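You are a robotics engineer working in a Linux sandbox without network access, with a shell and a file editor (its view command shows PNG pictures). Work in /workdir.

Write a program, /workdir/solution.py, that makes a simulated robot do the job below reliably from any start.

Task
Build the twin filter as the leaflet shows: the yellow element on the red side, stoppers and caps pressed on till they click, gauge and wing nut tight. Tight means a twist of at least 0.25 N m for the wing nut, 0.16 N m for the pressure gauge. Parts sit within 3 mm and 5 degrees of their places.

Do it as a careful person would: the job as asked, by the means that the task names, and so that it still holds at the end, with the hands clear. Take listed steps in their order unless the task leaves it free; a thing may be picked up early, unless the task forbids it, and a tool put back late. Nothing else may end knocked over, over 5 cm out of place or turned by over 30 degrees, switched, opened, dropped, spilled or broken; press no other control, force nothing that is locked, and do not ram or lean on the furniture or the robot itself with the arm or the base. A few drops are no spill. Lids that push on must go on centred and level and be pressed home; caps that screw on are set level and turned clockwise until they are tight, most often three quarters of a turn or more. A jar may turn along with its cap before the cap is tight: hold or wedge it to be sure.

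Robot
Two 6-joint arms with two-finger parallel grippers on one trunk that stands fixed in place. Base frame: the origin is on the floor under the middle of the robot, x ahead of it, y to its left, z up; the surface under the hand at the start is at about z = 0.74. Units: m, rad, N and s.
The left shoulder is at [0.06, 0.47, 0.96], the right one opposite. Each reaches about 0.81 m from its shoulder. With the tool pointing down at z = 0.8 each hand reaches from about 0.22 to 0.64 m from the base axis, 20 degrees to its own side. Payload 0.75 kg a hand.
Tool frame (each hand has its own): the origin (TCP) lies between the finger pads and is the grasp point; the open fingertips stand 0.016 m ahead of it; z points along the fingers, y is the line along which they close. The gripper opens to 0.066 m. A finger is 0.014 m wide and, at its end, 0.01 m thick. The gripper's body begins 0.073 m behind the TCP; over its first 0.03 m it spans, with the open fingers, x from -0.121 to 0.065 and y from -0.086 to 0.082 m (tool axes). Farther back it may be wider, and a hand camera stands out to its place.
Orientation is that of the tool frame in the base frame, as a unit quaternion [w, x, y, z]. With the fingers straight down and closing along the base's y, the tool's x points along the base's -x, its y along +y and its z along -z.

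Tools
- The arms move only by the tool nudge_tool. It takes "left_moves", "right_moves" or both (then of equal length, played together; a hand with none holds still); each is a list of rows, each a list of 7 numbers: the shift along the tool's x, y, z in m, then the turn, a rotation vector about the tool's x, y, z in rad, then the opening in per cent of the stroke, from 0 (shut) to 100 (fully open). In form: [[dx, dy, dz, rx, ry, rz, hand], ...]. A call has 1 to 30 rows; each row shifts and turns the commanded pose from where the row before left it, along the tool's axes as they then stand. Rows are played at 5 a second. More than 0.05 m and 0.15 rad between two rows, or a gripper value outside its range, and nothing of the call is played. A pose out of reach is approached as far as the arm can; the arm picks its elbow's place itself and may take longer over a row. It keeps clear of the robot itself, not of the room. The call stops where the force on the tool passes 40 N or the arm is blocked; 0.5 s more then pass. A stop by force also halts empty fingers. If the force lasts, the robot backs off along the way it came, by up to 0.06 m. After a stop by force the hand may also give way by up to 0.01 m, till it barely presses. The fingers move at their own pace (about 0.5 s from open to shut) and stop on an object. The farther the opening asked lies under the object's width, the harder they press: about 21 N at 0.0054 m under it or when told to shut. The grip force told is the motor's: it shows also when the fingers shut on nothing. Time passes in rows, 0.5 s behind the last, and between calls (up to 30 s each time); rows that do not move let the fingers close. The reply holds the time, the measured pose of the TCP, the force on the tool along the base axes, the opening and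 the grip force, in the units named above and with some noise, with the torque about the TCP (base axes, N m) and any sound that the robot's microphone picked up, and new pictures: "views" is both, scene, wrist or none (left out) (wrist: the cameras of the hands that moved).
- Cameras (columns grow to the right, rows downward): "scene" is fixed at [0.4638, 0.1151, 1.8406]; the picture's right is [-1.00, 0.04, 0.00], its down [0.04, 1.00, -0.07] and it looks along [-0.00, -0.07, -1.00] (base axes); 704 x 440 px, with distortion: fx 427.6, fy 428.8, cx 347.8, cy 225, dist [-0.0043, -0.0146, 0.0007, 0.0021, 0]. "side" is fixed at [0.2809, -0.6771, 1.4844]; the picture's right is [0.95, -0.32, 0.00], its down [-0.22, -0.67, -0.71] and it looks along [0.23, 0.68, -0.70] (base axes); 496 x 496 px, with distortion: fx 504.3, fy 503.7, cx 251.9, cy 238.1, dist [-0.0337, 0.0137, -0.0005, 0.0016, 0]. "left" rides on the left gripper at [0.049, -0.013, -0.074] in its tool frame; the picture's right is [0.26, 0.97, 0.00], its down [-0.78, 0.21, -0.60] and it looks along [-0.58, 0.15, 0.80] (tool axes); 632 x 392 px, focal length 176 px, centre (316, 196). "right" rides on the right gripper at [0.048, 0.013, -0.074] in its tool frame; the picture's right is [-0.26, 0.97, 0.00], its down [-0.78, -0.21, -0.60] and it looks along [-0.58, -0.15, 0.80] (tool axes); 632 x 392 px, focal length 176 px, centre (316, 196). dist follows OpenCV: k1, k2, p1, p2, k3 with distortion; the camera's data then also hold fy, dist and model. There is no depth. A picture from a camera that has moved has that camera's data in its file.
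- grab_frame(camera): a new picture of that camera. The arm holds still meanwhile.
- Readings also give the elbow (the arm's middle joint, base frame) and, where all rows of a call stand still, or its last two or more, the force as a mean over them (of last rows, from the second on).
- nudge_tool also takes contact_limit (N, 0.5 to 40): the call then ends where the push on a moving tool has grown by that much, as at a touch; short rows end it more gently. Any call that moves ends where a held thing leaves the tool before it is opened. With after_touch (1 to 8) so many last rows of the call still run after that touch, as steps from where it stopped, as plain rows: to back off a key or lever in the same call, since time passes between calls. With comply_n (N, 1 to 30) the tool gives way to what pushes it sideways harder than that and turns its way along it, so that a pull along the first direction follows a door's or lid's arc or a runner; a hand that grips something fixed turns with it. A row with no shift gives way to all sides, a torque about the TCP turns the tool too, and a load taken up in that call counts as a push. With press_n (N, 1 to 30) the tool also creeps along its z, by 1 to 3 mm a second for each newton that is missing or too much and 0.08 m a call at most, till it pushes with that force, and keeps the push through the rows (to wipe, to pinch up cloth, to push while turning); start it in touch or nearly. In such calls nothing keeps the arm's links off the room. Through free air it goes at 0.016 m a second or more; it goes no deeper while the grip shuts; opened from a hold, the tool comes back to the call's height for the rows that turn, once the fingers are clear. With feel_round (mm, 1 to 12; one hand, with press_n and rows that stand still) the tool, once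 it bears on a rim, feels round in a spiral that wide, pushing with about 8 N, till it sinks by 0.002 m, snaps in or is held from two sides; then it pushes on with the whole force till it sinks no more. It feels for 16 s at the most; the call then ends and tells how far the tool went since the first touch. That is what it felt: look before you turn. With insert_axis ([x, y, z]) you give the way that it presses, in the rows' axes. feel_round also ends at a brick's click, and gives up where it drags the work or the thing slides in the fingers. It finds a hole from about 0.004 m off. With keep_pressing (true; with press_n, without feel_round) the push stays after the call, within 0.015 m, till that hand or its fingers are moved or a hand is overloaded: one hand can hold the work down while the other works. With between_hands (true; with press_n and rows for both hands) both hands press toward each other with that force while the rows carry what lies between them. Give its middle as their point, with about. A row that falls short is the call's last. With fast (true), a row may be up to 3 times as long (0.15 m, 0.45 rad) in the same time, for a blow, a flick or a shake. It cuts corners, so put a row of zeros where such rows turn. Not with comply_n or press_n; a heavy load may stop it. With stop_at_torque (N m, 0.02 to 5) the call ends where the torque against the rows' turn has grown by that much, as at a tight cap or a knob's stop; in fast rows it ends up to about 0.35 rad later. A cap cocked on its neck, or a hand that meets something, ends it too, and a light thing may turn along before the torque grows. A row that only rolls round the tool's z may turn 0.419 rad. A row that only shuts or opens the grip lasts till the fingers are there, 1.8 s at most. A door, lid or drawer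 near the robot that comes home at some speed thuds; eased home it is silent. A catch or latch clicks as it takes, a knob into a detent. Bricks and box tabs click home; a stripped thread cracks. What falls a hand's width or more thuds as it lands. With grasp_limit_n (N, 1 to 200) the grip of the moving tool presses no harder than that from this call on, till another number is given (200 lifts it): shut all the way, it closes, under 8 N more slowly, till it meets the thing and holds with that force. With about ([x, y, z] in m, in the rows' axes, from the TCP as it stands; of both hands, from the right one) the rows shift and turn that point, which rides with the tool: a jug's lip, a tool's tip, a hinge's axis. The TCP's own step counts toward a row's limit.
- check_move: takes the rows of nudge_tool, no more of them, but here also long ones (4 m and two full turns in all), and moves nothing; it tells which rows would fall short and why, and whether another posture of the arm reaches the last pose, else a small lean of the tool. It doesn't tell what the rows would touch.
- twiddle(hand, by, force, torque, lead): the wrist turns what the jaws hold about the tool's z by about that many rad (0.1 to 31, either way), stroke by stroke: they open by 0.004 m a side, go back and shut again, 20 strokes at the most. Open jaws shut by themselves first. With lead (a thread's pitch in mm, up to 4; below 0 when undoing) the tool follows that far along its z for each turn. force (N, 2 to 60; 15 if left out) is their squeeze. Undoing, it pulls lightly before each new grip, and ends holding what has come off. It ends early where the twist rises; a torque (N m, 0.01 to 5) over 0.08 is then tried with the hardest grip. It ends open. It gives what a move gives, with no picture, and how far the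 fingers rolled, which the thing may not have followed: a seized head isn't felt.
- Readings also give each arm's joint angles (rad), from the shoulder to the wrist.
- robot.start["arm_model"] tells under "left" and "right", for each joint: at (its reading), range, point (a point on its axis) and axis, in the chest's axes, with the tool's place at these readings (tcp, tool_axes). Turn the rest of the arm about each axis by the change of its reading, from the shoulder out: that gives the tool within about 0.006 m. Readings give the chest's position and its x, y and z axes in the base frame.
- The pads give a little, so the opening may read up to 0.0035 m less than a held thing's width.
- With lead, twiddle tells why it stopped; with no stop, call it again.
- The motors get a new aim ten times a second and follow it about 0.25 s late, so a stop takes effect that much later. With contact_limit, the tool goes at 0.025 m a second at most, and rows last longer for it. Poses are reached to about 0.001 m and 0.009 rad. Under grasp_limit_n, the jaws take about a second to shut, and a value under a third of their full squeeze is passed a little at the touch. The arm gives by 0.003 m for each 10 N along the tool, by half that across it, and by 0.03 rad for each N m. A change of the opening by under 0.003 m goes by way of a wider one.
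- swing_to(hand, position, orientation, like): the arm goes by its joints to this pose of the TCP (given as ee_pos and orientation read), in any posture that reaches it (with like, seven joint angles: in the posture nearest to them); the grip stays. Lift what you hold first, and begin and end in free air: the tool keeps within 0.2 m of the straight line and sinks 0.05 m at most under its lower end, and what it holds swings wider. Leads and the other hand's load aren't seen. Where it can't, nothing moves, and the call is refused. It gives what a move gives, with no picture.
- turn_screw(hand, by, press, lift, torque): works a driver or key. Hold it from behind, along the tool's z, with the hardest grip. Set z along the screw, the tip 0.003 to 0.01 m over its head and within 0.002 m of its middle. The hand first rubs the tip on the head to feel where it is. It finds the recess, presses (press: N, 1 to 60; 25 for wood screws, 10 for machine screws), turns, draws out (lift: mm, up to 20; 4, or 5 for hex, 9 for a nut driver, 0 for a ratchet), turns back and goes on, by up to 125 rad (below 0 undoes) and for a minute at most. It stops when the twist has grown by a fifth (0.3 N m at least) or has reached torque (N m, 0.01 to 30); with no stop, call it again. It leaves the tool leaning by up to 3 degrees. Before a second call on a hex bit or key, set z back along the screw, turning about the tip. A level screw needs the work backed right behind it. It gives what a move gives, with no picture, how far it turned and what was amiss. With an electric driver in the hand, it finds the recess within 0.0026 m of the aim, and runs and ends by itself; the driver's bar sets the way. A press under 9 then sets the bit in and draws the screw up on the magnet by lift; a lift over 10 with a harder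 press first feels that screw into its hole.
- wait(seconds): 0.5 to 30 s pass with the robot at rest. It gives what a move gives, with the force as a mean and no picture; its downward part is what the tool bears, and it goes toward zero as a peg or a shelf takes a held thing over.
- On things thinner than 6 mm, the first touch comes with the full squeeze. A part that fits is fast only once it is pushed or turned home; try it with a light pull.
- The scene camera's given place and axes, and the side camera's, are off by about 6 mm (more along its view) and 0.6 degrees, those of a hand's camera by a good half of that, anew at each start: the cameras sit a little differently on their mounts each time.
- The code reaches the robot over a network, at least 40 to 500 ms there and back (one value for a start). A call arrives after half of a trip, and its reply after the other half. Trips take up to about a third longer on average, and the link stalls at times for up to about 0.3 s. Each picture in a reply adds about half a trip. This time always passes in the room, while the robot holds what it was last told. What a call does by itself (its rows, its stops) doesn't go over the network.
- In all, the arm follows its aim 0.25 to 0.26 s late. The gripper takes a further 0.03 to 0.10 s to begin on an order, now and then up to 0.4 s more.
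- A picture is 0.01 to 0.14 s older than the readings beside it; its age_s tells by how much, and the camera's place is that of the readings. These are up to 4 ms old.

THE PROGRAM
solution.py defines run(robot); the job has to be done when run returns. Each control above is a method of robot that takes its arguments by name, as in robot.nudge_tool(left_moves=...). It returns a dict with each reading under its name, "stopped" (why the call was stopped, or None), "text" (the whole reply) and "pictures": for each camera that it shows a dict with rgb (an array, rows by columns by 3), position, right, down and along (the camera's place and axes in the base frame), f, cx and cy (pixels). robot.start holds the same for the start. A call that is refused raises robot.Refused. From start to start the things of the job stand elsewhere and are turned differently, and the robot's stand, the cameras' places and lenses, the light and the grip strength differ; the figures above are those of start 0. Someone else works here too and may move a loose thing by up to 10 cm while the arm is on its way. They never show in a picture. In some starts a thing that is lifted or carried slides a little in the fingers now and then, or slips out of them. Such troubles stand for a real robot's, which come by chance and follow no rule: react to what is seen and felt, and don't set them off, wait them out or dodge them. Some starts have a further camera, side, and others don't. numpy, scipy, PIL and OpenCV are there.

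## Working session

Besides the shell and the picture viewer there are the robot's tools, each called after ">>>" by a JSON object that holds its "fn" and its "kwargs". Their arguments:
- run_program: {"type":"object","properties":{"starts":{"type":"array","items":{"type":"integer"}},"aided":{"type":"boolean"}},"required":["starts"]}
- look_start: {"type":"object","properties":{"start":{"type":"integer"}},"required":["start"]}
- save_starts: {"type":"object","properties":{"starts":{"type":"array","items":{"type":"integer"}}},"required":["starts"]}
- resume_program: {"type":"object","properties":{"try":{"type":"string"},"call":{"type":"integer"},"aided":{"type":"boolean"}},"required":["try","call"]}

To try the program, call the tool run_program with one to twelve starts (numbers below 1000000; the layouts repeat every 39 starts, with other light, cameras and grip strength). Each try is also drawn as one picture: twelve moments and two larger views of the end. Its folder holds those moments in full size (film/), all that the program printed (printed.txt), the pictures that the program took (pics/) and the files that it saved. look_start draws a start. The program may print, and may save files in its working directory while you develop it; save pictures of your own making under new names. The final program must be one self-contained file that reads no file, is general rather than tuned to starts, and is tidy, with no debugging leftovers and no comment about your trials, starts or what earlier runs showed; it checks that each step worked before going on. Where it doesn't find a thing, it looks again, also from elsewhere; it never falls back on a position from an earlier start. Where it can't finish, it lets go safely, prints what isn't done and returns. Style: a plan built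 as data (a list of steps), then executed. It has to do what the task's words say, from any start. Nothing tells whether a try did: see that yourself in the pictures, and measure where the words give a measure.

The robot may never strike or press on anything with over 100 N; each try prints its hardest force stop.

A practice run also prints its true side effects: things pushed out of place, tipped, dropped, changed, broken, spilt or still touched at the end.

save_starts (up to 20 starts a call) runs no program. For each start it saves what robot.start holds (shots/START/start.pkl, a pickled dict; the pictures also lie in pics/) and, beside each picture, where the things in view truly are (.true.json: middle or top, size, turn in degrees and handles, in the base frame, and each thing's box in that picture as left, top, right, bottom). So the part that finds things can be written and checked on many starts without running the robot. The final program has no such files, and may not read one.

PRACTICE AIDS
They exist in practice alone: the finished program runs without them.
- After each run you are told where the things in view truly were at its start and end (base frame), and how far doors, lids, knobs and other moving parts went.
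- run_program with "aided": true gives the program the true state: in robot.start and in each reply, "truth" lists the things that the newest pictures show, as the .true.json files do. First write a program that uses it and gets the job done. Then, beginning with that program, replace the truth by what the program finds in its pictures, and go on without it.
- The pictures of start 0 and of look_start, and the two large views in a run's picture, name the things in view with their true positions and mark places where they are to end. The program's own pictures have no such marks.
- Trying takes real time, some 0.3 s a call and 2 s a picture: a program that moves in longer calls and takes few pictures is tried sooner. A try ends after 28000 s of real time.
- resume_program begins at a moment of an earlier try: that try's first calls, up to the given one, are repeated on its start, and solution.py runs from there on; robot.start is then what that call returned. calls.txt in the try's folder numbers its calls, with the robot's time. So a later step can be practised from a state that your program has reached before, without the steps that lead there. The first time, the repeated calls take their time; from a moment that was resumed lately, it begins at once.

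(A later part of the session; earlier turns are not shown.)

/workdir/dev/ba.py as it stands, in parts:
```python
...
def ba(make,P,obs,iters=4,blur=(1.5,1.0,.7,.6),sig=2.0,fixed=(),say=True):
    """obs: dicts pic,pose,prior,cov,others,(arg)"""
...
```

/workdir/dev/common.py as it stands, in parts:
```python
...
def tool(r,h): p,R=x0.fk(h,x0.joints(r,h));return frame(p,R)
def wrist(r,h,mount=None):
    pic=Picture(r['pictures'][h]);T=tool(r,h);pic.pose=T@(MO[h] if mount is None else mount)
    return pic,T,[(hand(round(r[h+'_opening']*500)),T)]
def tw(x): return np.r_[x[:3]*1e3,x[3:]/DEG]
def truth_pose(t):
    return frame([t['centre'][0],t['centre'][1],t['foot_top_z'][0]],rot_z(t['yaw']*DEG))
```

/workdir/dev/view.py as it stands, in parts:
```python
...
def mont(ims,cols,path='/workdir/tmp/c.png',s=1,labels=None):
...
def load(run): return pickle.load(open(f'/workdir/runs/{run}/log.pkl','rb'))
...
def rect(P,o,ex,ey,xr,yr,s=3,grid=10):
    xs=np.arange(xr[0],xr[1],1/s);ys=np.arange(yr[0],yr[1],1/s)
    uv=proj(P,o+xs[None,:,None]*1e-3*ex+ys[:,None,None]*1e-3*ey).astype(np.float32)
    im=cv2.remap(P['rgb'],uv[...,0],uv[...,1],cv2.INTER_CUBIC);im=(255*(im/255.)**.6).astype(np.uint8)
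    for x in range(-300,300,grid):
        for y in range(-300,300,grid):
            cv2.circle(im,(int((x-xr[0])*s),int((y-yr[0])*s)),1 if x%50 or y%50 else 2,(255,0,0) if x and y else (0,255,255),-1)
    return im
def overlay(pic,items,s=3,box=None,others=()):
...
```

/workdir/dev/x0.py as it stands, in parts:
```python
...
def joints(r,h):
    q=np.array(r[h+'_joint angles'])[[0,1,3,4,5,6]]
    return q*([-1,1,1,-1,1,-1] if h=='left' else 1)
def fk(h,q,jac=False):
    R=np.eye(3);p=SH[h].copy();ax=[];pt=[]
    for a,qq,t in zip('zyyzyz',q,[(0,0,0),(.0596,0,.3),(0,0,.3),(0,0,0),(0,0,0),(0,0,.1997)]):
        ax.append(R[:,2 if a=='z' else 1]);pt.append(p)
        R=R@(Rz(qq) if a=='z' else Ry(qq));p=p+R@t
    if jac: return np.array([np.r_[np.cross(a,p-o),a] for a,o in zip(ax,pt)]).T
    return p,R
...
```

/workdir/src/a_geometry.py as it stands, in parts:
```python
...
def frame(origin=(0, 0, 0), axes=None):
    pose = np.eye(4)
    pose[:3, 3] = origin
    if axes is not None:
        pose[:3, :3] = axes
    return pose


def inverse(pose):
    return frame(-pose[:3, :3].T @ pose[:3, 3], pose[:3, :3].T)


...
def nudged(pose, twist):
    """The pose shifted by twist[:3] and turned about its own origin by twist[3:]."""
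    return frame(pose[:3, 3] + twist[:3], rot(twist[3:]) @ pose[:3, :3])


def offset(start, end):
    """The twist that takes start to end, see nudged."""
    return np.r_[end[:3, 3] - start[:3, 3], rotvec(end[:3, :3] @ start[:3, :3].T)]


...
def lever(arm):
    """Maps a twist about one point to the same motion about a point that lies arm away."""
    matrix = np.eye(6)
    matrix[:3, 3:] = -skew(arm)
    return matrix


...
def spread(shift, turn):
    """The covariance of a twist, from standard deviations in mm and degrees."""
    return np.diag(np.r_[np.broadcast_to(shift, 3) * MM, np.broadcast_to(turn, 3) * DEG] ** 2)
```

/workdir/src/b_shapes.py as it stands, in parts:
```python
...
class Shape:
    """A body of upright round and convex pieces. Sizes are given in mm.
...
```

View /workdir/tmp/c.png

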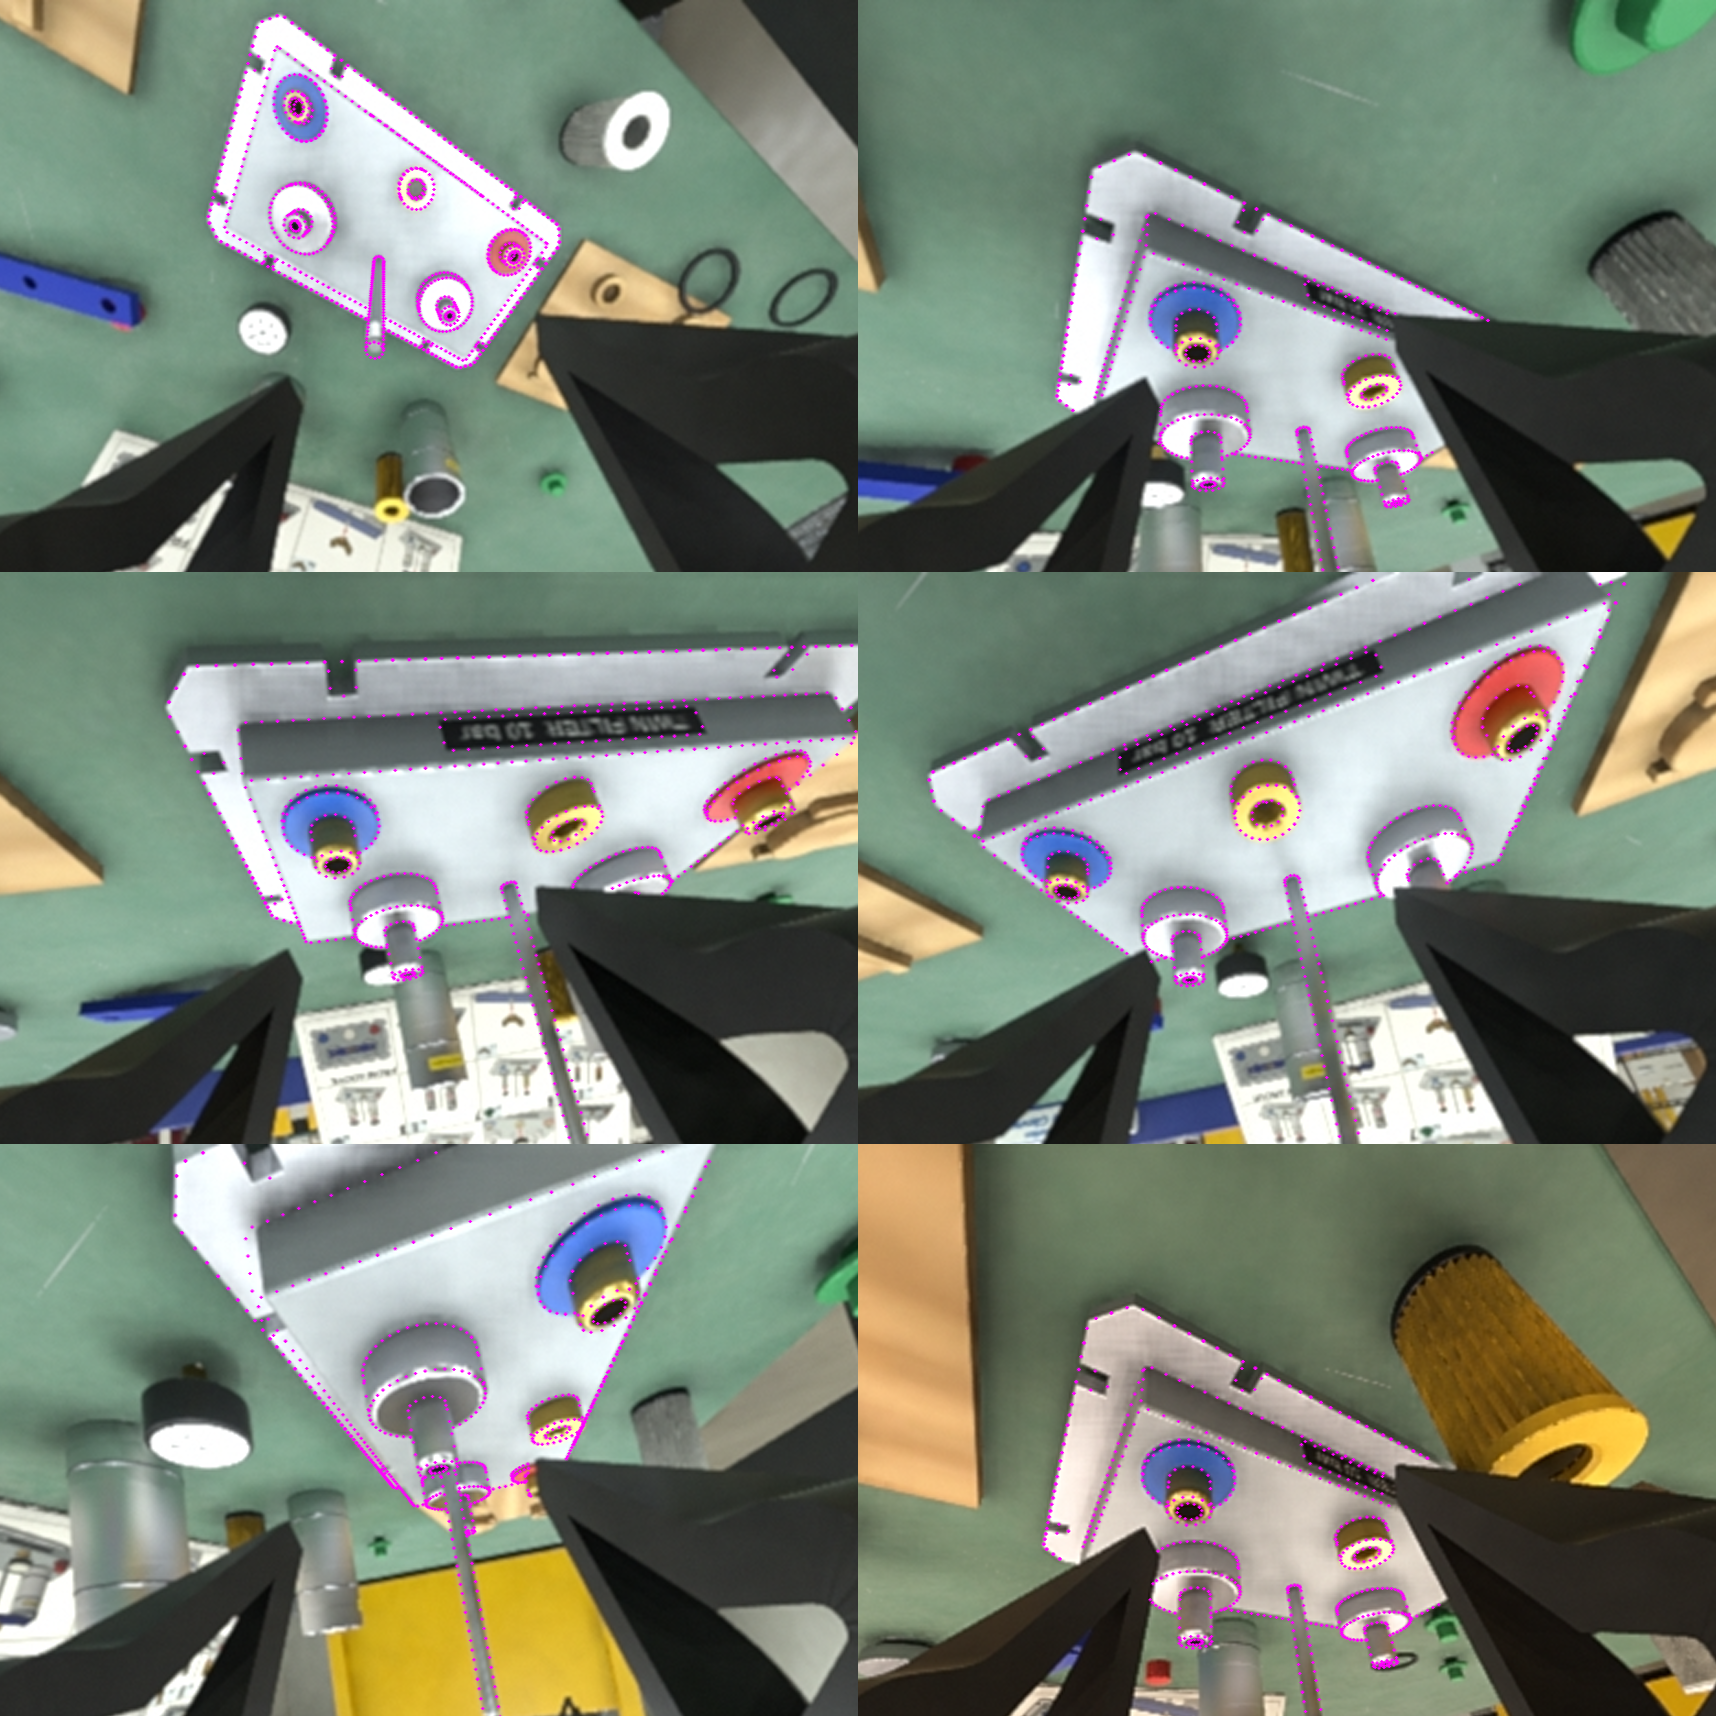

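```bash
cd /workdir; cat > tmp/base2.py <<'E'
import sys; sys.path[:0]=['dev']
from common import *
def make(P):
    g=lambda k:P[k];bh=g('bh');ph=g('ph');sy=g('sy');py=g('py')
    rounds=[(0,sy,g('rr'),0,bh,g('rt')),(0,py,g('gr'),g('gb'),bh,g('gh'))]
    for s in(-1,1):
        x=s*g('sx');u=s*g('px')
        rounds+=[(x,sy,g('sr'),0,bh,g('sh')),(x,sy,g('sr2'),0,g('sh2'),g('sh2')),(x,sy,g('pr'),0,g('sh2'),g('pt')),(x,sy,g('pr2'),g('pb'),g('pt2'),g('pt2')),(u,py,g('dr'),0,bh,bh+g('dh')),(u,py,g('nr'),0,bh+g('dh'),g('nh')),(u,py,g('nr2'),g('nb'),g('nh2'),g('nh2'))]
    marks=[]
    for a in(-1,1):
        for b in(-1,1):
            marks+=[[(a*x,b*y,ph) for x,y in[(0,g('Y')),(g('mx')-g('mw'),g('Y')),(g('mx')-g('mw'),70-g('md')),(g('mx')+g('mw'),70-g('md')),(g('mx')+g('mw'),g('Y')),(122-g('c'),g('Y')),(122,g('Y')-g('c')),(122,g('my')+g('mw')),(122-g('md'),g('my')+g('mw')),(122-g('md'),g('my')-g('mw')),(122,g('my')-g('mw')),(122,0)]]]
    marks+=[[(x,-g('by'),z) for x,z in[(-g('lx'),g('l0')),(g('lx'),g('l0')),(g('lx'),g('l1')),(-g('lx'),g('l1')),(-g('lx'),g('l0'))]]]
    marks+=[[(-100,-70,g('z0')),(100,-70,g('z0'))]]
    return Shape(rounds,[(box(-g('bx'),g('bx'),-g('by'),g('by')),ph+g('e'),bh)],marks)
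P=dict(Y=70,c=10,ph=4,z0=0,e=0,bx=105,by=55,bh=25,sx=58,sy=18.7,sr=21,sh=38.5,sr2=19,sh2=41,pr=7,pb=3,pt=61,pr2=5,pt2=64,px=82,py=-35.3,dr=16,dh=2.5,nr=7.2,nb=4,nh=40,nr2=5.5,nh2=42,gr=11.5,gb=5.6,gh=37,rr=3.6,rt=184,mx=73,my=42,mw=3.7,md=10,lx=45,l0=7.4,l1=19.6)
_,old=pickle.load(open('tmp/base1.pkl','rb'))
Ls={k:load(k) for k in ['005_start9','005_start37']};obs=[]
for run,i,pose,_ in old:
    L=Ls[run];r=L[i];B=truth_pose(L[0]['truth'][0]);pic,T,ot=wrist(r,'right');J=lever(B[:3,3]-T[:3,3])
    obs.append(dict(pic=pic,pose=pose@frame((0,0,-.004)),prior=B,cov=J@spread(8,2.5)@J.T,others=ot,T=T,r=r,run=run,i=i,k=1))
P=ba(make,P,obs,14,blur=(1.5,1.2,1,.7),sig=1,fixed=('ph',),say=False)
print(np.round([o['fit'].score for o in obs],2))
pickle.dump((P,[(o['run'],o['i'],o['pose'],o['fit'].score) for o in obs]),open('tmp/base2.pkl','wb'))
mont([overlay(obs[18]['pic'],[(make(P),obs[18]['pose'])],5,(150,0,480,200),obs[18]['others'])],1)
from scipy.optimize import least_squares
def grav(q):
    s1,s2=q[1],q[1]+q[2];p,R=x0.fk('right',q);J=x0.fk('right',q,True)
    c=-.09*R[:,2]-.015*R[:,0];tau=.7*(J[:3]+np.cross(J[3:].T,c).T)[2]*-9.8
    tau[1]+=9.8*(.8*(.2*np.sin(s1+.15))+.9*(.306*np.sin(s1+.196)+.17*np.sin(s2)));tau[2]+=9.8*.9*.17*np.sin(s2)
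    return tau
for run in Ls:
    O=[o for o in obs if o['run']==run];Q=[x0.joints(o['r'],'right') for o in O];G=[grav(q) for q in Q]
    S=[np.sign(q-x0.joints(Ls[run][o['i']-1],'right')) for q,o in zip(Q,O)]
    for use in ([0,0,0],[1,0,0],[1,1,0],[1,1,1]):
        def res(x,full=False):
            out=[]
            for o,q,g,s in zip(O,Q,G,S):
                T=frame(*x0.fk('right',q+x[:6]*DEG+use[0]*x[18:24]*DEG*g+use[1]*x[24:30]*DEG*np.tanh(g/.03)+use[2]*x[30:36]*DEG*s))@nudged(np.eye(4),np.r_[x[6:9]*MM,x[9:12]*DEG])
                Tt=nudged(o['prior'],np.r_[x[12:15]*MM,x[15:18]*DEG])@inverse(o['pose'])@o['T']
                out.append(tw(offset(T,Tt)))
            out=np.array(out)
            return out if full else np.r_[(out/[.5,.5,.5,.15,.15,.15]).ravel(),x/np.r_[[2]*6,2,2,3,.3,.3,.3,.4,.4,.5,.02,.02,.3,[1]*18]]
        x=least_squares(res,np.zeros(36)).x
        print(run,use,'rms',res(x,True).std(0),'\n   off',x[:6],'mount',x[6:12],'base',x[12:18],'\n   comp',x[18:24],'play',x[24:30],'dir',x[30:])
E
python3 tmp/base2.py
```

```text
Y=70.01(0.04) c=10.24(0.10) z0=3.97(0.09) e=1.24(0.08) bx=104.66(0.04) by=55.21(0.03) bh=25.27(0.06) sx=58.06(0.03) sy=18.41(0.04) sr=20.80(0.03) sh=39.61(0.08) sr2=19.47(0.04) sh2=41.40(0.09) pr=6.99(0.04) pb=3.03(0.06) pt=61.31(0.09) pr2=3.04(0.06) pt2=64.17(0.08) px=82.03(0.04) py=-35.57(0.03) dr=15.73(0.02) dh=2.63(0.06) nr=7.07(0.03) nb=4.04(0.05) nh=39.54(0.09) nr2=4.04(0.05) nh2=41.95(0.07) gr=11.59(0.04) gb=5.67(0.07) gh=36.95(0.08) rr=3.58(0.02) rt=180.28(0.10) mx=73.19(0.11) my=41.95(0.10) mw=3.66(0.07) md=8.82(0.10) lx=44.90(0.14) l0=7.28(0.13) l1=19.62(0.11)
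[0.66 0.68 0.67 0.63 0.67 0.71 0.68 0.69 0.69 0.71 0.7  0.68 0.69 0.71 0.7  0.69 0.66 0.61 0.61 0.58 0.67 0.69 0.71 0.71 0.67 0.7  0.73 0.72 0.71 0.72 0.68 0.64 0.71
 0.72 0.71 0.68 0.71 0.71 0.64 0.61 0.6  0.71]
005_start9 [0, 0, 0] rms [0.58 0.48 0.6  0.13 0.19 0.12] 
   off [-1.28  0.09 -0.01  3.27  0.03 -1.36] mount [ 0.71 -1.36 -3.03  0.13  0.07 -0.03] base [ 0.53  0.72  2.08 -0.02  0.03 -0.49] 
   comp [0. 0. 0. 0. 0. 0.] play [0. 0. 0. 0. 0. 0.] dir [0. 0. 0. 0. 0. 0.]
005_start9 [1, 0, 0] rms [0.51 0.45 0.57 0.15 0.2  0.1 ] 
   off [-1.28  0.34 -0.16  3.28  0.   -1.37] mount [ 0.39 -1.36 -2.95  0.14 -0.06 -0.03] base [ 0.5   0.69  1.57 -0.02  0.02 -0.5 ] 
   comp [-0.   -0.04  0.06  0.56  0.19  0.01] play [0. 0. 0. 0. 0. 0.] dir [0. 0. 0. 0. 0. 0.]
005_start9 [1, 1, 0] rms [0.52 0.44 0.57 0.15 0.2  0.1 ] 
   off [-1.28  0.28 -0.13  3.28  0.01 -1.37] mount [ 0.34 -1.36 -2.97  0.14 -0.07 -0.03] base [ 0.51  0.69  1.56 -0.02  0.02 -0.5 ] 
   comp [ 0.   -0.04  0.06  0.45  0.24  0.  ] play [ 0.    0.07 -0.03  0.04 -0.01  0.09] dir [0. 0. 0. 0. 0. 0.]
005_start9 [1, 1, 1] rms [0.52 0.43 0.51 0.16 0.2  0.1 ] 
   off [-1.28  0.23 -0.03  3.28  0.01 -1.39] mount [ 0.4  -1.33 -2.9   0.13 -0.06 -0.03] base [ 0.54  0.72  1.57 -0.02  0.02 -0.49] 
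   comp [-0.   -0.03  0.01  0.37  0.2   0.  ] play [ 0.    0.06 -0.01  0.05 -0.01  0.03] dir [-0.01 -0.03 -0.03 -0.03 -0.04 -0.03]
005_start37 [0, 0, 0] rms [0.67 0.52 0.56 0.11 0.22 0.07] 
   off [-0.36  0.69 -0.35  0.06  1.    1.07] mount [ 1.23 -1.54 -0.75  0.36 -0.53  0.02] base [-0.55 -0.4   1.1   0.02  0.03 -0.27] 
   comp [0. 0. 0. 0. 0. 0.] play [0. 0. 0. 0. 0. 0.] dir [0. 0. 0. 0. 0. 0.]
005_start37 [1, 0, 0] rms [0.69 0.52 0.45 0.12 0.22 0.08] 
   off [-0.35  1.   -0.4   0.05  1.    1.08] mount [ 1.21 -1.55 -0.76  0.35 -0.51  0.02] base [-0.34 -0.22  1.01  0.02  0.03 -0.26] 
   comp [-0.   -0.04 -0.   -0.15 -0.06 -0.03] play [0. 0. 0. 0. 0. 0.] dir [0. 0. 0. 0. 0. 0.]
005_start37 [1, 1, 0] rms [0.67 0.51 0.45 0.12 0.22 0.08] 
   off [-0.35  0.82 -0.32  0.05  0.98  1.08] mount [ 1.05 -1.55 -0.81  0.35 -0.55  0.02] base [-0.31 -0.19  0.98  0.02  0.03 -0.26] 
   comp [-0.   -0.05 -0.   -0.26 -0.17 -0.01] play [ 0.    0.21 -0.08  0.06  0.06 -0.32] dir [0. 0. 0. 0. 0. 0.]
005_start37 [1, 1, 1] rms [0.67 0.51 0.44 0.11 0.22 0.08] 
   off [-0.35  0.82 -0.29  0.05  0.98  1.07] mount [ 0.99 -1.51 -0.78  0.34 -0.56  0.02] base [-0.27 -0.16  0.98  0.02  0.03 -0.26] 
   comp [ 0.   -0.05 -0.01 -0.29 -0.26 -0.01] play [ 0.    0.21 -0.07  0.09  0.08 -0.29] dir [-0.   -0.02  0.    0.01 -0.03 -0.02]
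```

View /workdir/tmp/c.png

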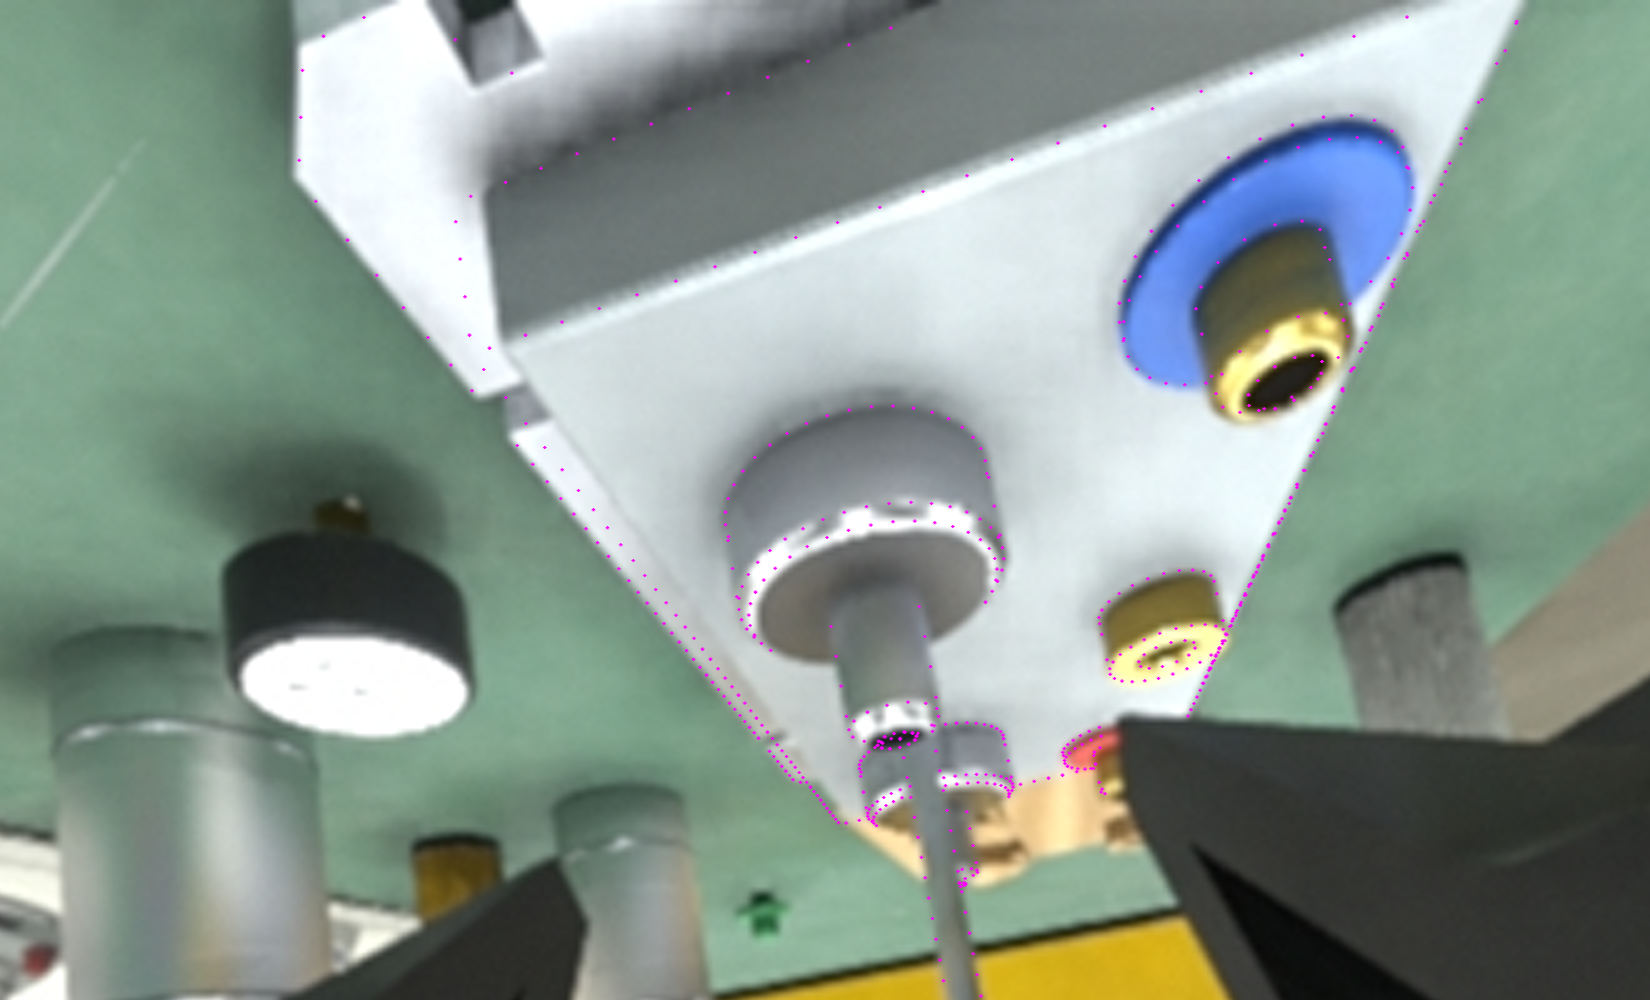

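```bash
cd /workdir; df -h . | tail -1
sed -i 's/box(-g(.bx.),g(.bx.),-g(.by.),g(.by.))/box(-g("bx"),g("bx"),-g("by"),g("by2"))/; s/P=dict(Y=70,/P=dict(by2=52,Y=70,/; s/sr2=19,sh2=41/sr2=18,sh2=43/; s/pr2=5,pt2=64/pr2=4.5,pt2=64.5/' tmp/base2.py; python3 tmp/base2.py | head -7
python3 - <<'E'
import sys; sys.path[:0]=['dev']
from common import *
import json
out=[]
for i in (3,7):
    d=pickle.load(open(f'shots/{i}/start.pkl','rb'))
    out.append(rect(d['pictures']['scene'],np.array([.1,-.35,.833]),np.array([0,-1.,0]),np.array([-1.,0,0]),(-280,280),(-150,130),1.5))
L=load('005_start9');P,old=pickle.load(open('tmp/base2.pkl','rb'))
for k,c in ((0,(.36,-.385)),(4,(.36,-.385)),(0,(.36,.12)),(4,(.36,.12))):
    run,i,pose,_=old[k];pic,T,_=wrist(L[i],'right');C=truth_pose(L[0]['truth'][0])@inverse(pose)@pic.pose
    Pd=dict(L[i]['pictures']['right'],position=C[:3,3],right=C[:3,0],down=C[:3,1],along=C[:3,2],cx=315.5,cy=195.5)
    out.append(rect(Pd,np.array([*c,.749]),np.array([0,-1.,0]),np.array([-1.,0,0]),(-140,140),(-105,105),3))
mont(out,2)
E
```

```text
/dev/vda        252G  1.7G   80G   3% /
by2=51.75(0.06) Y=70.15(0.04) c=10.29(0.10) z0=3.75(0.10) e=1.76(0.09) bx=104.46(0.05) by=55.73(0.04) bh=25.81(0.06) sx=57.90(0.03) sy=17.80(0.05) sr=20.67(0.03) sh=39.68(0.08) sr2=19.82(0.03) sh2=40.66(0.09) pr=6.96(0.04) pb=3.03(0.06) pt=61.67(0.10) pr2=3.04(0.06) pt2=64.59(0.08) px=81.90(0.04) py=-35.93(0.04) dr=15.73(0.02) dh=2.43(0.06) nr=7.05(0.03) nb=4.03(0.05) nh=39.89(0.09) nr2=4.03(0.05) nh2=42.32(0.08) gr=11.60(0.04) gb=5.57(0.06) gh=37.28(0.09) rr=3.58(0.02) rt=180.40(0.10) mx=73.13(0.10) my=42.00(0.11) mw=3.68(0.07) md=8.84(0.10) lx=44.77(0.14) l0=7.90(0.13) l1=20.19(0.11)
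[0.68 0.71 0.71 0.7  0.7  0.7  0.67 0.72 0.71 0.73 0.72 0.66 0.71 0.73 0.72 0.7  0.69 0.64 0.62 0.6  0.7  0.71 0.74 0.75 0.75 0.73 0.72 0.71 0.74 0.73 0.69 0.65 0.7
 0.74 0.73 0.7  0.74 0.74 0.67 0.62 0.63 0.74]
005_start9 [0, 0, 0] rms [0.49 0.47 0.7  0.11 0.11 0.12] 
   off [-1.25 -0.09  0.1   3.29 -0.02 -1.42] mount [ 0.17 -1.13 -2.37  0.21  0.23 -0.03] base [ 0.81  0.99  2.09 -0.02  0.03 -0.44] 
   comp [0. 0. 0. 0. 0. 0.] play [0. 0. 0. 0. 0. 0.] dir [0. 0. 0. 0. 0. 0.]
005_start9 [1, 0, 0] rms [0.48 0.45 0.67 0.14 0.11 0.1 ] 
```

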